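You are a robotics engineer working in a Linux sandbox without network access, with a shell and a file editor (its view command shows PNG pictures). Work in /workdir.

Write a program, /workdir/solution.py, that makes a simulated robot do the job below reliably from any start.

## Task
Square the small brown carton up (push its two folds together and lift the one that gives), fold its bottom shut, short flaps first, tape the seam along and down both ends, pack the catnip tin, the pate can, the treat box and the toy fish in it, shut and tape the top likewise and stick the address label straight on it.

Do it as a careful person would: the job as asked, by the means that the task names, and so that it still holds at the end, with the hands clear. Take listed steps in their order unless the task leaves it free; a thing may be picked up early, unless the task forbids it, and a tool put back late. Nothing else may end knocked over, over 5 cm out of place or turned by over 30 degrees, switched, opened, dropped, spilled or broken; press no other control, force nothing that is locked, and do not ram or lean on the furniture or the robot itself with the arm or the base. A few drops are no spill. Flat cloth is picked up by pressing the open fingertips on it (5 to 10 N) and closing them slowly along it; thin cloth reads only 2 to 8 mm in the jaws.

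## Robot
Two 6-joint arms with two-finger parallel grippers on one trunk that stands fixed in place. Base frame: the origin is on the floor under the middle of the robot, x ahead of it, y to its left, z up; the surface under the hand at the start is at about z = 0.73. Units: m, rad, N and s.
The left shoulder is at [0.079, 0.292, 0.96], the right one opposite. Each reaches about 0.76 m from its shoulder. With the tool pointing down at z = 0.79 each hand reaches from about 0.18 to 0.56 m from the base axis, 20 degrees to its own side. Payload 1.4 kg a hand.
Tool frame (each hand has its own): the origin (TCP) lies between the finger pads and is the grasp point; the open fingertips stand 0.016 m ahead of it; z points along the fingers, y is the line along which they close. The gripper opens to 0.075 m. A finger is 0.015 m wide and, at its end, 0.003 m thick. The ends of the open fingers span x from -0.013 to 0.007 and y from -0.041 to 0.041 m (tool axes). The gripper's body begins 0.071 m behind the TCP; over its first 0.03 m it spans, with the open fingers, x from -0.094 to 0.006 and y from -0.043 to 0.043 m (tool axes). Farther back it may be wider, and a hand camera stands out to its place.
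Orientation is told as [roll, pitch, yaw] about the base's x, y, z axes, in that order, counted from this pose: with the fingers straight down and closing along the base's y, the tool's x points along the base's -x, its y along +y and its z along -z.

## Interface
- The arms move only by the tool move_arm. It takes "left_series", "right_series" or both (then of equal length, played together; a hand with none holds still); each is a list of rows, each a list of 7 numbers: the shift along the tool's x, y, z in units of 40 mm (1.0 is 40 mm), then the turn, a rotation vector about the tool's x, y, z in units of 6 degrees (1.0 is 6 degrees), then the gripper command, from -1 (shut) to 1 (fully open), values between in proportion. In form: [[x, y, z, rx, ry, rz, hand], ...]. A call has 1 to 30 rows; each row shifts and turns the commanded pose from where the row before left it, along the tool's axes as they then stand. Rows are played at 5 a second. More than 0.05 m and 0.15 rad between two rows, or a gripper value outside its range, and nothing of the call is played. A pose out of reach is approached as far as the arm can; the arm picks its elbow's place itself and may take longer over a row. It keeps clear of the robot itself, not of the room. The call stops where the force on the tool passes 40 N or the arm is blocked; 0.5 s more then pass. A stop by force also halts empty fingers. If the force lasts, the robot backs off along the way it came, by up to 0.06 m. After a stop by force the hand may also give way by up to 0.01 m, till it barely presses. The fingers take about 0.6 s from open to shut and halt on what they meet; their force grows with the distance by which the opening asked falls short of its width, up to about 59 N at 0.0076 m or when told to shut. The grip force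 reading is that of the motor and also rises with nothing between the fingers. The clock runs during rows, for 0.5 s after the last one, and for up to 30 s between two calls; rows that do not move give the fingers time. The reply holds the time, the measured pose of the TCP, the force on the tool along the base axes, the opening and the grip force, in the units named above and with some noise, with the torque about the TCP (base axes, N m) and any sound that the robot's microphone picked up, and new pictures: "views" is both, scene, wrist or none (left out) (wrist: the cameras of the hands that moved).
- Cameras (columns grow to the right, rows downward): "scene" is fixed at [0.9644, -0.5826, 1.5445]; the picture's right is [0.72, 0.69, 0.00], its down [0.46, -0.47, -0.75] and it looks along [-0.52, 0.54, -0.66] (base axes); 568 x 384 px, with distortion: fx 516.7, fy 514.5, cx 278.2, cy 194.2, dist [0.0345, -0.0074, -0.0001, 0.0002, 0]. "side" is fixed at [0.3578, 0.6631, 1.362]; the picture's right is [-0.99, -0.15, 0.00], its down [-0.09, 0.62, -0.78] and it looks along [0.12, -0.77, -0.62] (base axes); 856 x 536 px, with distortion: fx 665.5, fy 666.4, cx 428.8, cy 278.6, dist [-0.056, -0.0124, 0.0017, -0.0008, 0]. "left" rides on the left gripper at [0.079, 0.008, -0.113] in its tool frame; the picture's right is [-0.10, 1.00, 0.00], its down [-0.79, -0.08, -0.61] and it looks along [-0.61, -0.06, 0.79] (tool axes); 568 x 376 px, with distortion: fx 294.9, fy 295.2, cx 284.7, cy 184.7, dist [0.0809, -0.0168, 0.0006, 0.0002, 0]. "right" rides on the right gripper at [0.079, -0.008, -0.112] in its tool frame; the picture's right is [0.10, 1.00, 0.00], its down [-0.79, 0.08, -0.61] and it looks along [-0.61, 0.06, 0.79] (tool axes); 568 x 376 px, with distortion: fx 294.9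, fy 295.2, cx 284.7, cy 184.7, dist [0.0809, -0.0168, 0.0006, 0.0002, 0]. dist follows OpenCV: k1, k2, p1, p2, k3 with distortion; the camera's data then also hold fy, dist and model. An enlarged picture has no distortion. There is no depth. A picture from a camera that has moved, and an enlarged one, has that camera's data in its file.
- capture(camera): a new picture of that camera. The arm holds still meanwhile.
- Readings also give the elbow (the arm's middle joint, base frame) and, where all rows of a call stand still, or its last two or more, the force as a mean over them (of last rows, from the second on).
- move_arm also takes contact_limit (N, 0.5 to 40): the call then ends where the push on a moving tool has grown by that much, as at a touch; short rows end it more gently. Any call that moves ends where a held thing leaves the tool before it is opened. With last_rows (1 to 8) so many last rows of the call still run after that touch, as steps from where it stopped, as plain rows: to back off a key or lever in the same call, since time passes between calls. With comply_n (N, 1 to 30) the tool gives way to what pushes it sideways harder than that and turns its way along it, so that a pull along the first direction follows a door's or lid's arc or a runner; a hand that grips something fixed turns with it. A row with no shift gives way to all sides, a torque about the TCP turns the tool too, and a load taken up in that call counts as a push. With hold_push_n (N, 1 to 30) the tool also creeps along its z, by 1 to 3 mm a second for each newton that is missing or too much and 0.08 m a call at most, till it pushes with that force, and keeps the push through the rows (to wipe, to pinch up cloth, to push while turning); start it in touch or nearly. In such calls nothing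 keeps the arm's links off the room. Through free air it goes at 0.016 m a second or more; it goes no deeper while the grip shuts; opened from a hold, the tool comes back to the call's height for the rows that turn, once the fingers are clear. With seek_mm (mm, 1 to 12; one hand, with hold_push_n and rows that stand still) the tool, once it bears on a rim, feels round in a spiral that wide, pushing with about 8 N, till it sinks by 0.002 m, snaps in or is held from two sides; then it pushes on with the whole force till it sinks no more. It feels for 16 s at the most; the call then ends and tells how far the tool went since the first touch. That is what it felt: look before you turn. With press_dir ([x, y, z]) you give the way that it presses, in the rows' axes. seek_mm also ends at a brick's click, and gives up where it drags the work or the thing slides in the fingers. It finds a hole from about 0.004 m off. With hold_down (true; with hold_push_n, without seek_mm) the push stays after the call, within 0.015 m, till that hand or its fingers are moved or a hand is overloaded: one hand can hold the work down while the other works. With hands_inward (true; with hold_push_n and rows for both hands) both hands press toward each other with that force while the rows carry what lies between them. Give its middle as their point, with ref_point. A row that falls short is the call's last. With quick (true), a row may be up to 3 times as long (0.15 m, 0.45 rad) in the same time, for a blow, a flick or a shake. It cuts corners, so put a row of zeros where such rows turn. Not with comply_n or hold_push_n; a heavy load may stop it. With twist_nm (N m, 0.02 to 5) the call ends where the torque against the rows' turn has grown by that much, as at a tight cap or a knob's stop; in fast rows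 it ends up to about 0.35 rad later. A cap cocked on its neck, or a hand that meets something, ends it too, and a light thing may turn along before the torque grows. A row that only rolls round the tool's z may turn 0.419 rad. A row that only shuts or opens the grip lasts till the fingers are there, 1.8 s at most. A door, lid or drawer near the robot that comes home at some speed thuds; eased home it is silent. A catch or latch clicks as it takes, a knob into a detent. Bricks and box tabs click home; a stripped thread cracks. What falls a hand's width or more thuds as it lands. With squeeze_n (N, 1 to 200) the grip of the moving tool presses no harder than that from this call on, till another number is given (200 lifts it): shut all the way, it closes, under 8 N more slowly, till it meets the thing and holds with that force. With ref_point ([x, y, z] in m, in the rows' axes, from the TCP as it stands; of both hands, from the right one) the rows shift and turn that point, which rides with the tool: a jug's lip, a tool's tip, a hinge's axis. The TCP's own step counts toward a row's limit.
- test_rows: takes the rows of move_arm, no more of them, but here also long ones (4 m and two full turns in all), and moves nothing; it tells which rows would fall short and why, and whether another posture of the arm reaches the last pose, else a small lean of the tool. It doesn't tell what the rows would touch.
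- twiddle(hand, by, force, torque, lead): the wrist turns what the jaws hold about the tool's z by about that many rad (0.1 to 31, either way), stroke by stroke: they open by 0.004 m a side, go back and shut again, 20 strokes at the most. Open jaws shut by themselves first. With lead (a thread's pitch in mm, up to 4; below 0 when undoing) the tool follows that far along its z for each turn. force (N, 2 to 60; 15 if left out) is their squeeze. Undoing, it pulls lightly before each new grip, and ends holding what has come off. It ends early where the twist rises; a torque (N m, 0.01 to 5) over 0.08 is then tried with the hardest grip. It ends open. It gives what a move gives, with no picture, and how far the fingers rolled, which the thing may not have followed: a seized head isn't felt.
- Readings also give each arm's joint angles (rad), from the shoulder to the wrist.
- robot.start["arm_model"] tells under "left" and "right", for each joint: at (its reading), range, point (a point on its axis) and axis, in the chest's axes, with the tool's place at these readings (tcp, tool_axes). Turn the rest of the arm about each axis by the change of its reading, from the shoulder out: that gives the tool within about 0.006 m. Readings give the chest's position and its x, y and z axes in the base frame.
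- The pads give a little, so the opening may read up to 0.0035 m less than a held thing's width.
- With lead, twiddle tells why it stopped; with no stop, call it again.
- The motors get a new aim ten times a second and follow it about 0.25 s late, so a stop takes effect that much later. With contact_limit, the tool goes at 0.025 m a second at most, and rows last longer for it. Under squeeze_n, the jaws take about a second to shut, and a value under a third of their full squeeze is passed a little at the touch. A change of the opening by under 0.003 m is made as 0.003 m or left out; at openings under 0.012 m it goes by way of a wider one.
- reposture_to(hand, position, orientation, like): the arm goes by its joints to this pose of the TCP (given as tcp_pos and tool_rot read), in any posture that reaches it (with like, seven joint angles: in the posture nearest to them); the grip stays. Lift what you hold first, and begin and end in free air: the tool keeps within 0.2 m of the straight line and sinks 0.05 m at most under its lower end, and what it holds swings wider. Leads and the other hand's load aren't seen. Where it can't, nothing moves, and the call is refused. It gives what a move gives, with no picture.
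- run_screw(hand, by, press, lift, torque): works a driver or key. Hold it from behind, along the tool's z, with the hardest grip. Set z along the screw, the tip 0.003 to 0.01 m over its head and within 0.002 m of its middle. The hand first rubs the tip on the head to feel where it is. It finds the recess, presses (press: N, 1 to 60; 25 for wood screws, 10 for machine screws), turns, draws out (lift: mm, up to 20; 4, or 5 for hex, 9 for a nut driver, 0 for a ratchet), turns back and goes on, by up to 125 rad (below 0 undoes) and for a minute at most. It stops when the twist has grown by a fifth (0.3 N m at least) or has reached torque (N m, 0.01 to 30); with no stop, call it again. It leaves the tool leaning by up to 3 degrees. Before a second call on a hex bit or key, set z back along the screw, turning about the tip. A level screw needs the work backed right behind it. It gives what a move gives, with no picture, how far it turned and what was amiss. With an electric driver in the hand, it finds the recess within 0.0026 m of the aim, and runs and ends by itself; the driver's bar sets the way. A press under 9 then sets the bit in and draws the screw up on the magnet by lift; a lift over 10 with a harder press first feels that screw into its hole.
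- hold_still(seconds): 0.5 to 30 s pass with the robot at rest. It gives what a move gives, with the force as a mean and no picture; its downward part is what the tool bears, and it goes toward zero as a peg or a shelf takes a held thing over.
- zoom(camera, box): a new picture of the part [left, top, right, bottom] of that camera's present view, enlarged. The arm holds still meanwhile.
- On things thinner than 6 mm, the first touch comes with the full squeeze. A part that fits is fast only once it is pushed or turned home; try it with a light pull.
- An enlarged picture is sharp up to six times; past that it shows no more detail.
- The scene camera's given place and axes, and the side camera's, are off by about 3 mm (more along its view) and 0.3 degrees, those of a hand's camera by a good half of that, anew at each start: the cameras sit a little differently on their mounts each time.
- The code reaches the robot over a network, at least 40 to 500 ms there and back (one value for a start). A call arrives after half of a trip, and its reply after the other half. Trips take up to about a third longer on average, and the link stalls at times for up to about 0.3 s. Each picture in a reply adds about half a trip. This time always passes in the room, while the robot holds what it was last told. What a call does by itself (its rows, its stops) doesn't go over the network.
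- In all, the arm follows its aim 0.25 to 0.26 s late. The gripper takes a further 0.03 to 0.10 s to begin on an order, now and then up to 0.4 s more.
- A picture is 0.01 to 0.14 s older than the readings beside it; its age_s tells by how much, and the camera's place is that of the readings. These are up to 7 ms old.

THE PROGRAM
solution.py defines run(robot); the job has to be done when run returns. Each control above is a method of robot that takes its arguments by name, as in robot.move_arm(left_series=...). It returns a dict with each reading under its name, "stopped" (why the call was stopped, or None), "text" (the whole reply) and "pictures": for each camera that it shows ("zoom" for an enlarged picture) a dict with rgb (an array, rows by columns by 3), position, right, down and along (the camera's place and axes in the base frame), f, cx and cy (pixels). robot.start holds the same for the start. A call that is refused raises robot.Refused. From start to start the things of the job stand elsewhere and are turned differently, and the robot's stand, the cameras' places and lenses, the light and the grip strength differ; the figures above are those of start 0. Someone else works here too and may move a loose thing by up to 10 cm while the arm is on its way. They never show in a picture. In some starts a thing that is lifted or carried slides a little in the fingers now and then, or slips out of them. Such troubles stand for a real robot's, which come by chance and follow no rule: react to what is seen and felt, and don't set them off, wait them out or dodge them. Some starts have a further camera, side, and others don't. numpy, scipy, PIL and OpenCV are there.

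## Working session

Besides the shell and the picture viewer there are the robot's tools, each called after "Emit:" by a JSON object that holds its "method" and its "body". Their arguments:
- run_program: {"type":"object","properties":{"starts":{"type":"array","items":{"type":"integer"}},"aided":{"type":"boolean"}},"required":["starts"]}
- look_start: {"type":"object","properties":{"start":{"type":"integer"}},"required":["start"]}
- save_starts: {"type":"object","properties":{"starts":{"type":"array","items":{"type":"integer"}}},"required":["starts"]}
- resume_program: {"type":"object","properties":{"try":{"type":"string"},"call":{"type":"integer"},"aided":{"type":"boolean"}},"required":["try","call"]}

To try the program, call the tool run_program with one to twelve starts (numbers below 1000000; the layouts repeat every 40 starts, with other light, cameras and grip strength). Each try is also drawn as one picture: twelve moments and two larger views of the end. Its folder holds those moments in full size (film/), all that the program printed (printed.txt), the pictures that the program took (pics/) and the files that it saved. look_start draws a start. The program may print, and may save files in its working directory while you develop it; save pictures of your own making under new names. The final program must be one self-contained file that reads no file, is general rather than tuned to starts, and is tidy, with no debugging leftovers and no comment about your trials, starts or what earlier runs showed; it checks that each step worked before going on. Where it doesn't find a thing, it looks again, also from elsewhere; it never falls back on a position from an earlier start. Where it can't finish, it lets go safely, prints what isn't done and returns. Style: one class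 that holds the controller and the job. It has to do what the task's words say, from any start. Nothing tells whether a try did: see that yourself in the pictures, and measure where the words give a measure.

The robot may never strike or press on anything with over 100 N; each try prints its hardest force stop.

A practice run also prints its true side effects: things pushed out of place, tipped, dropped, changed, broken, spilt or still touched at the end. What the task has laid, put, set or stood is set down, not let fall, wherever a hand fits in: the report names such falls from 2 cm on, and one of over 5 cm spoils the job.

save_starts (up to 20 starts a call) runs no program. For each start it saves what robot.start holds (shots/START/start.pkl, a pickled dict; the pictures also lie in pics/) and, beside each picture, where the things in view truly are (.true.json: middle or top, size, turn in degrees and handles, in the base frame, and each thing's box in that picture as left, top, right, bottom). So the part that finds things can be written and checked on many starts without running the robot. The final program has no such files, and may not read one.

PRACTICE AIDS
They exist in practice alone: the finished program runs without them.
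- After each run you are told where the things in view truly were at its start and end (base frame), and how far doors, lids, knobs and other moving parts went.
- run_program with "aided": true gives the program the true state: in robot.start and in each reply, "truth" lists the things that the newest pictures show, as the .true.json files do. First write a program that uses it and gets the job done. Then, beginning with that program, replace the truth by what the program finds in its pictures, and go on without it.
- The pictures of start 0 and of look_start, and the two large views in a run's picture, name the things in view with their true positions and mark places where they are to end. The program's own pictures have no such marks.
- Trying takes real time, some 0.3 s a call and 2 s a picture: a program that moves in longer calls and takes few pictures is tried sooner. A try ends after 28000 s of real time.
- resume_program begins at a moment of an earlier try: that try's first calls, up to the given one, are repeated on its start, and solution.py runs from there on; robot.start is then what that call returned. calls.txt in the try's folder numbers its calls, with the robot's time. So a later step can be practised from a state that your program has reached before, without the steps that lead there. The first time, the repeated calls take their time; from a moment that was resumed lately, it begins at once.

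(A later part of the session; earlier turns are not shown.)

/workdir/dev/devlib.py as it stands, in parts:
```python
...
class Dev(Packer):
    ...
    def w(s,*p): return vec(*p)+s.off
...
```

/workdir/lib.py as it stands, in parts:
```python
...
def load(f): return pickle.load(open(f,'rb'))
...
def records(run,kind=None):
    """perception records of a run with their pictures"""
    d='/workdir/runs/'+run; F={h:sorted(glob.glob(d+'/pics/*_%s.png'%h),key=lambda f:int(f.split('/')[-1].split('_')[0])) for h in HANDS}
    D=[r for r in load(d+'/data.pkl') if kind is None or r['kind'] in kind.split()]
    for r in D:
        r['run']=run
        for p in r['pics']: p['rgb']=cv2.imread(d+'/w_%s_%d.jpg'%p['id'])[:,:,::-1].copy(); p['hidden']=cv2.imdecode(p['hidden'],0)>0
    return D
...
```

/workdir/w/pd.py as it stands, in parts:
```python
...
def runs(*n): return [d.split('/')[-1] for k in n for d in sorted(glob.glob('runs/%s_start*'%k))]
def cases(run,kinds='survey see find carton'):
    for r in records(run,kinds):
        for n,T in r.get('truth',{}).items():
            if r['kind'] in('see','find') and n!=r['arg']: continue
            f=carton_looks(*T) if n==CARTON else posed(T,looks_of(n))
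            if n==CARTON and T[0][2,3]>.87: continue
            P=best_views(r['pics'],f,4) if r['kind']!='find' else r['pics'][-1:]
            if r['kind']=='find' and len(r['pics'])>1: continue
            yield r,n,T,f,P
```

```bash
cd /workdir; cat r; cat > w/n1.py <<'E'
import pickle, cv2, numpy as np
d=pickle.load(open('/workdir/runs/077_start101/data.pkl','rb'))
ims=[]
for i in (33,34,36,37,43,44):
    p=d[i][2][-1]; rgb=p['rgb']
    if not hasattr(rgb,'shape') or rgb.ndim<3: rgb=cv2.imdecode(np.frombuffer(rgb,np.uint8),1)
    im=np.ascontiguousarray(rgb[...,::-1]); cv2.putText(im,str(d[i][3]),(5,20),0,.7,(0,255,255),2); ims.append(im)
    print(i,d[i][3],list(d[i][4].keys()),list(d[i][5].keys()))
cv2.imwrite('/workdir/pics/m.png',np.vstack([np.hstack(ims[:3]),np.hstack(ims[3:])]))
E
python3 w/n1.py; grep -n "GUN" src/00_head* src/15_bodies* | cut -c1-170; grep -n "def gun_looks" -A22 src/15_bodies*; cat src/25_matching*
```

```text
#!/bin/sh
cd /workdir; PYTHONPATH=/workdir:$PYTHONPATH exec python3 "$@"
src/00_head.py:91:GUN = "tape gun"
src/00_head.py:93:GUN_BALANCE, GUN_HEIGHT = np.array([0.108, 0.015, 0]), 0.029
src/00_head.py:94:GUN_GRIPS = [(False, tilt) for tilt in (0.3, 0.15, 0.45, 0, -0.2)] + [(True, tilt) for tilt in (0, -0.3, 0.3)]
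src/00_head.py:95:GUN_BALLS = 0.001 * np.array([(-45, 0, 0, 17), (-15, 0, 0, 17), (110, 7, 0, 34), (150, 7, 0, 34), (110, 47, 0, 34),
src/00_head.py:106:WEIGHT = {TIN: 0.3, CAN: 0.8, BOX: 0.4, FISH: 0.1, GUN: 4.0, LABEL: 0.0}
src/00_head.py:108:HELD_BALLS = {GUN: GUN_BALLS, LABEL: np.array([(x, y, -0.01 - x / 3, 0.02) for x in (0, 0.04) for y in (-0.02, 0.02)])}
src/00_head.py:109:GRIPPED = {GUN: 0.022, LABEL: 0.0, **{name: size[1] for name, size in SIZE.items()}}
src/00_head.py:112:    GUN: [((0.005, 0, 0), (0.065, 0.011, 0.015)), (ROLL, (0.053, 0.053, 0.029)),


# ---------------------------------------------------------------- finding things in pictures
# A thing's looks are flat convex faces: corners, colour, and how much each side counts as an edge.

def oval(x, y, z, half_length, half_width, count=12):
    angles = np.arange(count) * 2 * np.pi / count
    return np.array([vec(x, y, z) + (half_length, half_width, 0) * heading(angle) for angle in angles])


def oblong(x, y, z, half_length, half_width):
    return vec(x, y, z) + np.array([(1, 1, 0), (-1, 1, 0), (-1, -1, 0), (1, -1, 0)]) * (half_length, half_width, 0)


def prism(top, height, colour, top_colour):
    foot = top - height * Z
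    sides = [(np.array([top[i], foot[i], foot[i - 1], top[i - 1]]), colour, (0.5 * (len(top) == 4), 0.7, 0, 0))
             for i in range(len(top))]
    return [(top, top_colour, 1)] + sides


def looks_of(name):
    if name == FISH:
        tail = np.array([(-0.016, 0, 0.014), (-0.036, 0.014, 0.014), (-0.036, -0.014, 0.014)])
        return [(oval(0.0095, 0, 0.011, 0.028, 0.018), "cyan", 1), (tail, "cyan", 1)]
    if name in SIZE:
        length, width, height = SIZE[name]
        top = (oblong if name == BOX else oval)(0, 0, height, length / 2, width / 2)
        side, end = {TIN: ("green", "steel"), CAN: ("purple", "steel"), BOX: ("orange", "orange")}[name]
        return [*prism(top, height, side, end), (top - height * Z, end, 0)]
    if name == GUN:
        return [*prism(oblong(0.007, 0, 0.015, 0.063, 0.01), 0.03, "red", "red"),
                *prism(oval(0.128, 0.027, 0.025, 0.054, 0.054, 20), 0.046, "tape", "tape"),
                (oval(0.128, 0.027, 0.0265, 0.038, 0.038, 20), "red", 1)]
    if name == LABEL:
        return [(oblong(0, 0, 0, 0.057, 0.038), "white", 1)]
    if name == FEEDER:
        return prism(oblong(0, 0, 0.073, 0.057, 0.059), 0.073, "slate", "slate") + posed(ON_FEEDER, looks_of(LABEL))
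    card = np.array([(0, 0.21, 0), (0, -0.21, 0), (0.135, -0.21, 0.27), (0.135, 0.21, 0.27)])
    return [(card, "white", (1, 0.5, 0, 0.5))]


def carton_looks(K, shear, flaps):
    faces = []
    for (T, half), angle in zip(carton_panels(K, shear, flaps), [None] * 4 + list(flaps.flat)):
        corners = apply(T, oblong(0, 0, 0, half[0] + 0.001, half[2])[:, (0, 2, 1)])
        corners = np.roll(corners, 2 * (len(faces) >= 8), axis=0)
        weights = (0, 0.5, 0, 0.5) if angle is None else (angle != SQUARE, 0.6, min(abs(angle), 1), 0.6)
        faces.append((corners, "board", weights))
    return faces


def posed(T, faces):
    return [(apply(T, corners), *rest) for corners, *rest in faces]


def radius_of(faces):
    corners = np.vstack([face[0] for face in faces])
    return np.sqrt(2 * np.mean(corners[:, :2] ** 2))


def in_view(picture, points):
    height, width = picture["hidden"].shape
    u, v = project(picture, points).astype(int).T
    return ~picture["hidden"][np.clip(v, 0, height - 1), np.clip(u, 0, width - 1)]


def hidden_by(picture, bodies):
    """Mask of the picture's rim and of the pixels behind these convex groups of balls."""
    mask, camera = np.ones(picture["rgb"].shape[:2], np.uint8), picture["pose"]
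    mask[2:-2, 2:-2] = 0
    ring = oval(0, 0, 0, 1, 1, 8) @ camera[:3, :3].T
    for balls in bodies:
        points = (balls[:, None, :3] + (balls[:, None, 3:] + 0.003) * ring).reshape(-1, 3)
        points = points[(points - camera[:3, 3]) @ camera[:3, 2] > 0.01]
        if len(points):
            cv2.fillConvexPoly(mask, cv2.convexHull(project(picture, points).astype(np.int32)), 1)
    return mask > 0


def edge_distances(rgb):
    """For each direction, the distance from every pixel to the nearest edge that runs that way."""
    tone = cv2.GaussianBlur(np.log(rgb.astype(np.float32) + 25), (0, 0), 1.0)
    gx, gy = (cv2.Sobel(tone, cv2.CV_32F, *order) * 125 for order in ((1, 0), (0, 1)))
    edges = cv2.Canny(gx.astype(np.int16), gy.astype(np.int16), 22, 40, L2gradient=True) > 0
    sine, cosine = (cv2.GaussianBlur(term.sum(2), (0, 0), 1.0) for term in (2 * gx * gy, gx * gx - gy * gy))
    runs = np.arctan2(sine, cosine) / 2 + SQUARE
    return [cv2.distanceTransform(np.uint8(~edges | (abs(wrap(runs - way, np.pi)) > 0.25)), cv2.DIST_L2, 3)
            for way in np.arange(DIRECTIONS) * np.pi / DIRECTIONS]


def evidence(picture):
    """Layers of a picture: edge distances in quarter pixels, then how well each colour fits. Unseen pixels hold 255."""
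    def fits(hues, saturations, least, worth=1):
        in_hue = abs(wrap(hue - sum(hues) / 2, 360)) <= np.ptp(hues) / 2
        return worth * (in_hue & (saturations[0] <= saturation) & (saturation <= saturations[1]) & (value >= least))

    if "layers" not in picture:
        balanced = cv2.GaussianBlur(picture["rgb"] * picture["tint"], (0, 0), 0.8)
        hue, saturation, value = cv2.split(cv2.cvtColor(balanced, cv2.COLOR_RGB2HSV))
        glare = 110 * (picture["rgb"].max(2) > 248)
        colours = [np.max([glare] + [250 * fits(*shade) for shade in shades], axis=0) for shades in COLOURS.values()]
        layers = np.uint8([np.minimum(4 * distance, 250) for distance in edge_distances(picture["rgb"])]
                          + [cv2.GaussianBlur(np.float32(colour), (0, 0), 1) for colour in colours])
        layers[:, picture["hidden"]] = 255
        picture["layers"] = layers
    return picture["layers"]


def brownness(picture, points):
    """How much less blue than red the picture is at these points; not a number where they are not seen."""
    pixels = np.float32(project(picture, points))[None]
    red, _, blue = cv2.remap(cv2.blur(picture["rgb"], (3, 3)), pixels, None, cv2.INTER_LINEAR)[0].T + 5.0
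    return np.where(in_view(picture, points), np.log(red / blue), np.nan)


def covered(eye, points, faces):
    """Which points have one of the faces between them and the eye."""
    hidden, sights = np.zeros(len(points), bool), points - eye
    for corners, *_ in faces:
        sides = np.cross(corners - eye, np.roll(corners, -1, 0) - eye)
        normal = unit(sides.sum(0))
        depth = normal @ (corners[0] - eye)
        hidden |= (sights @ sides.T * depth > 0).all(1) & (sights @ normal * np.sign(depth) > abs(depth) + 0.001)
    return hidden


def probes(faces, spacing):
    """Pieces of the faces' sides: middle, run, weight as an edge, the middle of the face and its colour's layer."""
    sides = np.array([np.r_[a, b - a, weight, corners.mean(0), DIRECTIONS + list(COLOURS).index(colour)]
                      for corners, colour, weights in faces
                      for a, b, weight in zip(corners, np.roll(corners, -1, 0), np.resize(weights, len(corners)))])
    counts = np.ceil(norm(sides[:, 3:6], axis=1) / spacing).astype(int)
    sides[:, 3:6] /= counts[:, None]
    pieces = np.repeat(sides, counts, axis=0)
    steps = np.concatenate([np.arange(count) + 0.5 for count in counts])
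    runs = pieces[:, 3:6]
    return pieces[:, :3] + steps[:, None] * runs, runs, pieces[:, 6], pieces[:, 7:10], pieces[:, 10].astype(int)


def tally(pictures, faces, motions, blur, screens=()):
    """For each motion of the faces: the length of their edges that the pictures bear out, and that is in view;
    then likewise the area that has the right colour. Edges may be off by about `blur`.

    A small part always counts as seen and wrong, so that a mere glimpse is not trusted.
    """
    points, runs, weights, middles, colours = probes(faces, max(0.008, 4 * blur))
    inner = middles + (points - middles) * np.resize((0.85, 0.4, 0.68), len(points))[:, None]
    doubt = 0, weights @ norm(runs, axis=1), 0, norm(np.cross(points - middles, runs), axis=1).sum() / 3
    counts, each = np.outer(doubt, [0.06] * len(motions)), motions[:, :3].transpose(0, 2, 1)

    def read(picture, layer, pixels):
        layers = evidence(picture)
        u, v = (np.clip(pixels[..., i] + 0.5, 0, layers.shape[2 - i] - 1).astype(int) for i in (0, 1))
        return layers[layer, v, u]

    def pixels_of(picture, points):
        return project(picture, points @ each[:, :3] + each[:, 3:])

    for picture in pictures:
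        eye = picture["pose"][:3, 3]
        on_edge, on_face = ~covered(eye, np.vstack([points, inner]), [*faces, *screens]).reshape(2, -1)
        on_edge &= weights > 0
        sights = (points - eye) / norm(points - eye, axis=1)[:, None]
        lengths = (weights * norm(np.cross(sights, runs), axis=1))[on_edge]
        areas = abs(np.cross(points - middles, runs) * sights).sum(1)[on_face] / 2
        pixels = pixels_of(picture, points[on_edge])
        ways = pixels_of(picture, (points + runs / 10)[on_edge]) - pixels
        directions = np.round(np.arctan2(ways[..., 1], ways[..., 0]) * DIRECTIONS / np.pi).astype(int)
        gaps = read(picture, directions % DIRECTIONS, pixels)
        fits = read(picture, colours[on_face], pixels_of(picture, inner[on_face]))
        slack = 4 * np.hypot(1.2, blur * picture["f"] / norm(points.mean(0) - eye))
        counts += [(gaps < 255) / (1 + (gaps / slack) ** 2) @ lengths, (gaps < 255) @ lengths,
                   (fits < 255) * fits / 250 @ areas, (fits < 255) @ areas]
    return counts


def align(pictures, faces, T, reach, turn, step, screens, taken=()):
    """The best score, from 0 to 1, and pose of faces that may be slid and turned in the x-y plane of their frame T."""
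    radius = radius_of(faces)
    shifts, turns = (np.linspace(-span, span, 1 + 2 * int(np.ceil(span / size)))
                     for span, size in ((reach, step), (turn, step / radius)))
    offsets = np.array(list(itertools.product(shifts, shifts, turns)))
    poses = np.tile(np.eye(4), (len(offsets), 1, 1))
    poses[:, :2, 3], poses[:, :3, :3] = offsets[:, :2], Rotation.from_rotvec(offsets[:, 2:] * Z).as_matrix()
    motions = T @ poses @ inverse(T)
    found, length, fitting, area = tally(pictures, posed(T, faces), motions, 0.6 * step + 0.0003, screens)
    scores = (found / length) ** 0.6 * (fitting / area) ** 0.4
    for spot in taken:
        scores *= norm(apply(T, poses[:, :3, 3]) - spot, axis=1) > 0.03
    return scores.max(), T @ poses[np.argmax(scores)]


def best_views(pictures, faces, count):
    """The pictures that show most of the faces, from nearest by."""
    points = probes(faces, 0.05)[0]

    def worth(picture):
        sight = points.mean(0) - picture["pose"][:3, 3]
        return in_view(picture, points).mean() ** 3 * (0.3 - unit(sight)[2]) / (0.3 + norm(sight))

    return sorted(pictures, key=worth)[-count:] if len(pictures) > count else pictures


def locate(pictures, faces, guesses, reach, turn, screens=(), taken=()):
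    """The best score and pose of a thing within this reach and turn of a guess, off the spots that are taken."""
    fits, radius = [(0, T) for T in guesses], radius_of(faces)
    for step, kept in zip(np.geomspace(min(reach / 3, max(0.01, radius / 6)), 0.0006, 4), (len(fits), 8, 3, 1)):
        fits = [align(best_views(pictures, posed(T, faces), 4), faces, T, reach, turn, step, screens, taken)
                for _, T in sorted(fits, key=lambda fit: -fit[0])[:kept]]
        reach, turn = step, min(turn, step / radius)
    return fits[0]


def stance_pose(stance, shear, flaps):
    """The carton's pose over a point of the mat as it rests on either end, on a long wall or on a short one."""
    R = (np.eye(3), rot(np.pi * X), rot(SQUARE * X), rot(SQUARE * X) @ rot(-shear * Z))[stance]
    return pose(-box_corners(carton_panels(pose(R=R), shear, flaps))[..., 2].min() * Z, R)


def fit_carton(pictures, guesses, reach, turn, stance, shear, expected, screens):
    """The score, pose, shear and flap angles of the carton, which should have about this shear and these angles."""
    def looks(shear, flaps):
        return carton_looks(stance_pose(stance, shear, expected), shear, flaps)

    def merit(index, angle):
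        faces = looks(shear, np.where(np.arange(8).reshape(2, 4) == index, angle, flaps))
        found, length, fitting, area = tally(pictures, posed(T, faces), np.eye(4)[None], 0.002, screens)[:, 0]
        return found - 0.45 * length + 15 * (fitting - area) - 0.15 * min(abs(angle - expected[0, index]), 0.4)

    flaps = expected.copy()
    _, T = locate(pictures, looks(shear, flaps), guesses, reach, turn, screens)
    pictures = best_views(pictures, posed(T, looks(shear, flaps)), 4)
    for step in (0.15, 0.05, 0.02):
        shears = shear + step * np.arange(-2, 3) if shear > 0.2 and expected.max() < 1.5 else [shear]
        fits = [(*align(pictures, looks(angle, flaps), T, 0.16 * step, step / 2, 0.04 * step, screens), angle)
                for angle in np.maximum(shears, FLAT)]
        _, T, shear = max(fits, key=lambda fit: fit[0])
        for index in (3, 1, 2, 0) if stance == UPRIGHT and expected[0].min() < 1.5 else ():
            angles = np.arange(-0.8, 1.9, 0.06) if step > 0.02 else flaps[0, index] + step * np.arange(-5, 6)
            flaps[0, index] = max(angles, key=lambda angle: merit(index, angle))
    score, T = align(pictures, looks(shear, flaps), T, 0.002, 0.01, 0.0006, screens)
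    return score, T @ stance_pose(stance, shear, expected), shear, flapsTraceback (most recent call last):
  File "/workdir/w/n1.py", line 5, in <module>
    p=d[i][2][-1]; rgb=p['rgb']
      ~~~~^^^
KeyError: 2
```

View /workdir/pics/m.png

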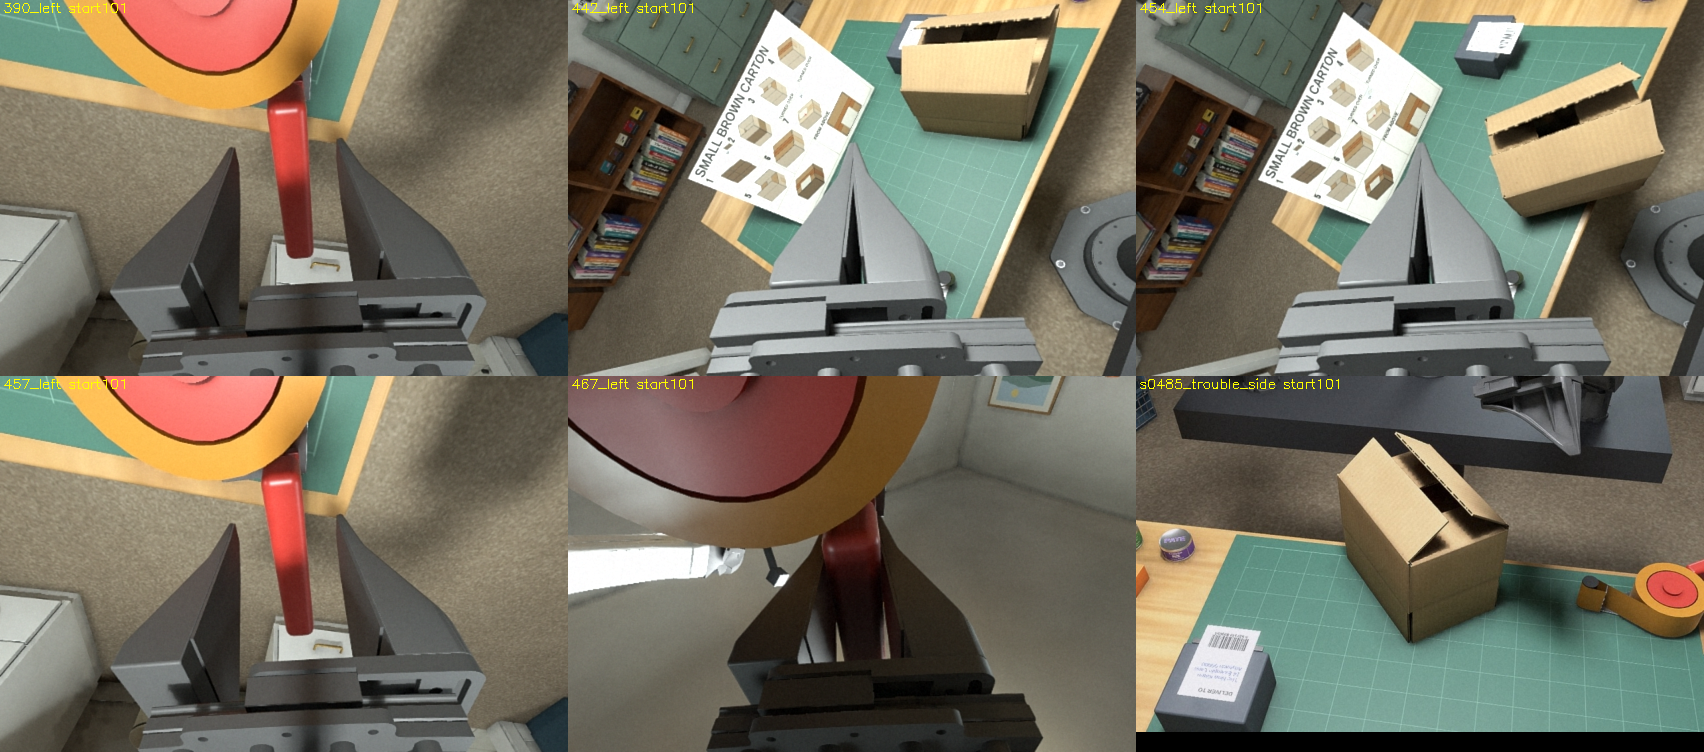

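```bash
cd /workdir; cat > w/n1.py <<'E'
import pickle, cv2, numpy as np
d=pickle.load(open('/workdir/runs/077_start101/data.pkl','rb'))
print(d[0].keys())
d=[list(r.values()) for r in d]
ims=[]
for i in (33,34,36,37,43,44):
    p=d[i][2][-1]; print(p.keys()) if i==33 else 0
    rgb=p['rgb'] if 'rgb' in p else p['png']
    if not hasattr(rgb,'shape') or rgb.ndim<3: rgb=cv2.imdecode(np.frombuffer(rgb,np.uint8),1)
    im=np.ascontiguousarray(rgb[...,::-1]); cv2.putText(im,str(d[i][3]),(5,20),0,.7,(0,255,255),2); ims.append(im)
cv2.imwrite('/workdir/pics/m.png',np.vstack([np.hstack(ims[:3]),np.hstack(ims[3:])]))
E
python3 w/n1.py; cat src/60_looking* | sed -n '/def look_at/,$p'; ls -t w | head -20; grep -n "RECOGNISED" src/00_head.py
```

```text
dict_keys(['kind', 'arg', 'pics', 'n', 'state', 'here'])
dict_keys(['position', 'right', 'down', 'along', 'f', 'cx', 'cy', 'fy', 'dist', 'model', 'age_s', 'pose', 'tint', 'hidden', 'id'])
    def look_at(self, middle, radius, screens=(), earlier=()):
        """A picture of a level disc from where a free hand sees it best, and from elsewhere than the earlier ones."""
        points, boxes = np.vstack([middle, oval(*middle, radius, radius)]), self.boxes()
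        free = [hand for hand in HANDS if hand not in self.carried]
        self.opening.update(dict.fromkeys(free, 0.0))
        arms = {hand: [self.balls(OTHER[hand])] for hand in free}

        def rate(least, hand, q):
            T = chain(hand, q * MIRROR[hand])[0]
            camera = T @ self.mount[hand]
            eye = camera[:3, 3]
            worth = (0.3 + unit(eye - middle)[2]) / (0.6 + norm(eye - middle))
            worth *= min([1] + [norm(eye - picture["pose"][:3, 3]) / 0.12 for picture in earlier])
            if worth > least:
                seen = in_view(dict(self.lens[hand], pose=camera), points)
                if worth * seen.mean() ** 2 > least:
                    seen &= ~covered(eye, points, screens)
                worth *= seen.mean() ** 2
            return worth if worth <= least or self.ease(hand, [T], boxes, arms[hand], 0.7) > 0.7 else -np.inf

        postures = np.random.default_rng(len(earlier)).uniform(*LOOKING_RANGE, (3000, 6))
        _, (hand, q) = self.best(rate, free, postures, enough=np.inf)
        self.travel(hand, self.solve(hand, chain(hand, q * MIRROR[hand])[0]))
        return self.look(hand)

    def calibrate(self):
        """Look over the bench from many postures and fit each arm's errors to the mat's grid."""
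        self.opening = {h: 0.0 for h in HANDS}
        sights, pictures = {h: [] for h in HANDS}, {h: [] for h in HANDS}
        for left, right in zip([*SURVEY, PARKED], [*SURVEY[::-1], PARKED]):
            self.turn_joints(left=left, right=right * MIRROR[RIGHT])
            for hand in HANDS:
                self.lens[hand] = picture = self.look(hand)
                pictures[hand].append((self.joints(hand), picture))
                found = left is not PARKED and pose_on_grid(picture, picture["pose"], self.here(hand)[:3, 3])
                if found:
                    sights[hand].append((self.joints(hand), *found))
        require(min(map(len, sights.values())) >= 4, "the mat's grid is not seen well enough to calibrate the arms")
        self.fit_arms(sights)
        for hand in HANDS:
            mat = np.median(np.vstack([p["rgb"][mat_mask(p["rgb"]) > 0] for _, p in pictures[hand]]), axis=0)
            self.tint[hand] = np.float32(MAT_TINT * mat[1] / mat)
        return [dict(picture, pose=true_pose(h, q, self.errors[h]) @ self.mount[h], tint=self.tint[h])
                for h in HANDS for q, picture in pictures[h]]

    def fit_arms(self, sights):
        slips = [(camera @ inverse(self.mount[h]) - chain(h, q)[0])[:2, 3] for h in HANDS for q, camera, _ in sights[h]]
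        self.grid_shift = np.r_[np.angle(np.exp(2j * np.pi / GRID * np.array(slips)).sum(0)) * GRID / (2 * np.pi), 0]
        for hand in HANDS:
            self.errors[hand], self.mount[hand] = fit_arm(hand, sights[hand], self.mount[hand], self.grid_shift)
            self.note("calibration", hand, len(sights[hand]), (self.errors[hand] * 1000).round(), self.grid_shift, np.array([norm(wrap((true_pose(hand, q, self.errors[hand]) - c @ inverse(self.mount[hand]))[:3, 3], GRID)) * 1000 for q, c, _ in sights[hand]]).round(1))  #dev
n1.py
m10.py
m9.py
m8.py
m7.py
u2.py
g10.py
g92.pkl
u1.py
g9.pkl
g9.txt
g9.py
c1.py
v1.py
t3.py
t2.py
t1.py
q6.py
q5.py
q4.py
123:GLIMPSED, RECOGNISED, CERTAIN = 0.38, 0.46, 0.61Traceback (most recent call last):
  File "/workdir/w/n1.py", line 8, in <module>
    rgb=p['rgb'] if 'rgb' in p else p['png']
                                    ~^^^^^^^
KeyError: 'png'
```

View /workdir/pics/m.png

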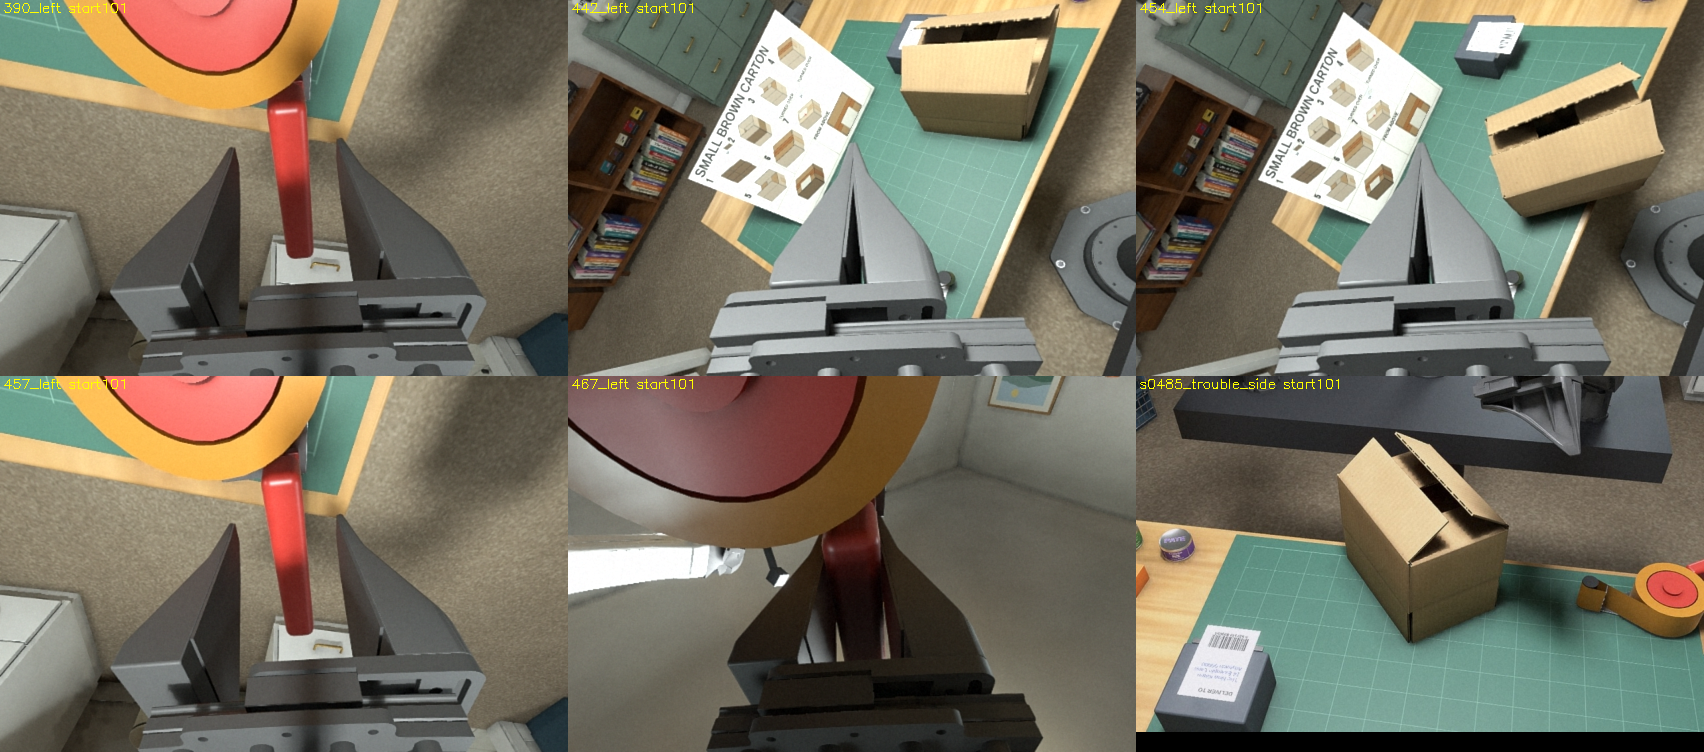

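```bash
cd /workdir; cat w/u2.py | head -30; cat w/g10.py | head -20; ls *.py; grep -n "def record" -A16 dev/*.py | head -40; ls runs/077_start101 | grep -v "_side.jpg" | tr '\n' ' '
```

```text
from w.pd import *
import sys,time
for run in sys.argv[1:]:
  R=[r for r in records(run,'find') if r['arg']==GUN][:8]
  for r in R:
    s=packer(r); P=r['pics']; near=s.things[GUN][:3,3]; t=time.time()
    print(run,r['n'],len(P),near[:2],end=' ')
    for S in stances_of(GUN):
        a,T=locate(P,posed(S,looks_of(GUN,is_upturned(S))),s.tiles(near,.15 if len(P)==1 else .3,SQUARE*np.arange(4)),.05,SQUARE/2,s.screens(GUN)); print('| %.2f'%a,T[:2,3],round(np.degrees(yaw_of(T))),end=' ')
    print('%.0fs'%(time.time()-t))
    if len(P)>=3: break
"""gun scores with and without its underside"""
from w.pd import *
import sys,multiprocessing as mp
NEW=looks_of(GUN); OLD=[f for f in NEW[:-1] if f[1]!='steel']
def one(run):
    out=[]
    for r in records(run,'see grip'):
        if r['kind']=='see' and r['arg']!=GUN: continue
        s=packer(r); P=r['pics']
        if r['kind']=='see':
            (a,A),(b,B)=(locate(P,f,[s.things[GUN]],.012,.25,s.screens(GUN)) for f in (OLD,NEW)); d=apart(A,B)[0]
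        else:
            (a,A),(b,B)=(max((align(P,f,r['arg']@pose(x*X),0,0,.001,())[0],x) for x in np.linspace(-.02,.02,41)) for f in (OLD,NEW)); d=B-A
        out.append((r['kind'],run+'@%d'%r['n'],a,b,d))
    return out
with mp.Pool(2) as P: O=sum(P.map(one,runs(*sys.argv[1].split()),1),[])
for k in ('see','grip'):
    L=np.array([o[2:] for o in O if o[0]==k and o[2]>.25]); print(k,len(L),np.percentile(L*(1,1,1000),(0,3,10,50,90,97,100),axis=0).T.round(2))
build.py
ed.py
f_.py
geo.py
grid.py
kin.py
lg.py
lib.py
mock.py
mont.py
solution.py
tab.py
dev/devlib.py:40:    def record(s,kind,arg,pics):
dev/devlib.py-41-        meta=[dict({k:v for k,v in p.items() if k not in('rgb','layers')},hidden=cv2.imencode('.png',p['hidden'].astype(np.uint8))[1]) for p in pics]
dev/devlib.py-42-        for p in pics: cv2.imwrite('w_%s_%d.jpg'%p['id'],p['rgb'][:,:,::-1],[cv2.IMWRITE_JPEG_QUALITY,96,cv2.IMWRITE_JPEG_SAMPLING_FACTOR,cv2.IMWRITE_JPEG_SAMPLING_FACTOR_444])
dev/devlib.py-43-        DATA.append(dict(kind=kind,arg=arg,pics=meta,n=s.robot.n,state=pickle.loads(pickle.dumps({k:getattr(s,k,None) for k in('things','shear','flaps','carried','front','side','end','step','mount')})),here={h:s.here(h) for h in HANDS}))
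dev/devlib.py-44-    def snap(s,name,at=None,size=0.5,cams=('scene','side')):
dev/devlib.py-45-        cams=[c for c in (cams if len(cams)>1 else ('side','scene')) if c in s.robot.start['pictures']][:len(cams)]
dev/devlib.py-46-        for c in cams:
dev/devlib.py-47-            if at is None: p=s.robot.capture(camera=c)['pictures'][c]
dev/devlib.py-48-            else:
dev/devlib.py-49-                if not hasattr(s,'fixed'): s.fixed={}
dev/devlib.py-50-                if c not in s.fixed:
dev/devlib.py-51-                    p=s.robot.capture(camera=c)['pictures'][c]; s.fixed[c]=dict(p,pose=stated_pose(p),rgb=None,shape=p['rgb'].shape)
dev/devlib.py-52-                p=s.fixed[c]; u,v=project(p,vec(*at)); H,W=p['shape'][:2]; r=min(W/2,p['f']*size/2/np.linalg.norm(p['pose'][:3,3]-at))
dev/devlib.py-53-                u=np.clip(u,r,W-r); v=np.clip(v,r*H/W,H-r*H/W)
dev/devlib.py-54-                p=s.robot.zoom(camera=c,box=[int(u-r),int(v-r*H/W),int(u+r),int(v+r*H/W)])['pictures']['zoom']
dev/devlib.py-55-            cv2.imwrite('s%04d_%s_%s.jpg'%(s.robot.n,name,c),p['rgb'][:,:,::-1])
dev/devlib.py-56-        s.tell(name,len(cams))
calls.txt ck_1.pkl ck_2.pkl ck_3.pkl ck_4.pkl ck_5.pkl ck_6.pkl ck_7.pkl data.pkl film film.png log.pkl notes.txt pics printed.txt s0759_end_scene.jpg solution.py w_left_1.jpg w_left_10.jpg w_left_100.jpg w_left_101.jpg w_left_102.jpg w_left_103.jpg w_left_104.jpg w_left_105.jpg w_left_106.jpg w_left_107.jpg w_left_11.jpg w_left_12.jpg w_left_13.jpg w_left_14.jpg w_left_15.jpg w_left_16.jpg w_left_17.jpg w_left_18.jpg w_left_19.jpg w_left_2.jpg w_left_20.jpg w_left_21.jpg w_left_22.jpg w_left_23.jpg w_left_24.jpg w_left_25.jpg w_left_26.jpg w_left_27.jpg w_left_28.jpg w_left_29.jpg w_left_3.jpg w_left_30.jpg w_left_31.jpg w_left_32.jpg w_left_33.jpg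 w_left_34.jpg w_left_35.jpg w_left_36.jpg w_left_37.jpg w_left_38.jpg w_left_39.jpg w_left_4.jpg w_left_40.jpg w_left_41.jpg w_left_42.jpg w_left_43.jpg w_left_44.jpg w_left_45.jpg w_left_46.jpg w_left_47.jpg w_left_48.jpg w_left_49.jpg w_left_5.jpg w_left_50.jpg w_left_51.jpg w_left_52.jpg w_left_53.jpg w_left_54.jpg w_left_55.jpg w_left_56.jpg w_left_57.jpg w_left_58.jpg w_left_59.jpg w_left_6.jpg w_left_60.jpg w_left_61.jpg w_left_62.jpg w_left_63.jpg w_left_64.jpg w_left_65.jpg w_left_66.jpg w_left_67.jpg w_left_68.jpg w_left_69.jpg w_left_7.jpg w_left_70.jpg w_left_71.jpg w_left_72.jpg w_left_73.jpg w_left_74.jpg w_left_75.jpg w_left_76.jpg w_left_77.jpg w_left_78.jpg w_left_79.jpg w_left_8.jpg w_left_80.jpg w_left_81.jpg w_left_82.jpg w_left_83.jpg w_left_84.jpg w_left_85.jpg w_left_86.jpg w_left_87.jpg w_left_88.jpg w_left_89.jpg w_left_9.jpg w_left_90.jpg w_left_91.jpg w_left_92.jpg w_left_93.jpg w_left_94.jpg w_left_95.jpg w_left_96.jpg w_left_97.jpg w_left_98.jpg w_left_99.jpg w_right_1.jpg w_right_10.jpg w_right_11.jpg w_right_12.jpg w_right_13.jpg w_right_14.jpg w_right_15.jpg w_right_16.jpg w_right_17.jpg w_right_18.jpg w_right_19.jpg w_right_2.jpg w_right_20.jpg w_right_21.jpg w_right_22.jpg w_right_23.jpg w_right_24.jpg w_right_25.jpg w_right_26.jpg w_right_27.jpg w_right_28.jpg w_right_29.jpg w_right_3.jpg w_right_30.jpg w_right_31.jpg w_right_32.jpg w_right_33.jpg w_right_34.jpg w_right_35.jpg w_right_36.jpg w_right_37.jpg w_right_38.jpg w_right_39.jpg w_right_4.jpg w_right_40.jpg w_right_41.jpg w_right_42.jpg w_right_43.jpg w_right_44.jpg w_right_45.jpg w_right_46.jpg w_right_47.jpg w_right_48.jpg w_right_49.jpg w_right_5.jpg w_right_50.jpg w_right_51.jpg w_right_52.jpg w_right_53.jpg w_right_54.jpg w_right_55.jpg w_right_6.jpg w_right_7.jpg w_right_8.jpg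 w_right_9.jpg 
```

```bash
cd /workdir; cat w/pd.py; cat > w/n1.py <<'E'
from w.pd import *
R=[r for r in records('077_start101','see find') if r['n'] in (455,457,467,469,482,490)]
ims=[]
for r in R:
    p=r['pics'][-1]
    im=np.ascontiguousarray(p['rgb'][...,::-1]); cv2.putText(im,str(r['n']),(5,20),0,.7,(0,255,255),2); ims.append(im)
    print(r['n'],p['pose'][:3,3])
cv2.imwrite('/workdir/pics/n.png',np.vstack([np.hstack(ims[:3]),np.hstack(ims[3:])]))
E
./r w/n1.py
```

```text
from lib import *
import os
def packer(r):
    s=Packer.__new__(Packer); s.__dict__.update(pickle.loads(pickle.dumps(r['state']))); s.solids={}; s.note=lambda *a:None
    if r['kind']=='survey': s.things=dict(load('runs/%s/ck_1.pkl'%r['run'])['things'])
    for n,T in list(s.things.items()): s.remember(n,T)
    return s
def runs(*n): return [d.split('/')[-1] for k in n for d in sorted(glob.glob('runs/%s_start*'%k))]
def cases(run,kinds='survey see find carton'):
    for r in records(run,kinds):
        for n,T in r.get('truth',{}).items():
            if r['kind'] in('see','find') and n!=r['arg']: continue
            f=carton_looks(*T) if n==CARTON else posed(T,looks_of(n))
            if n==CARTON and T[0][2,3]>.87: continue
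            P=best_views(r['pics'],f,4) if r['kind']!='find' else r['pics'][-1:]
            if r['kind']=='find' and len(r['pics'])>1: continue
            yield r,n,T,f,P
455 [0.37  0.393 0.919]
457 [0.185 0.503 1.037]
467 [0.409 0.453 0.919]
469 [0.356 0.354 1.077]
482 [0.44  0.254 1.228]
490 [0.378 0.425 0.933]
```

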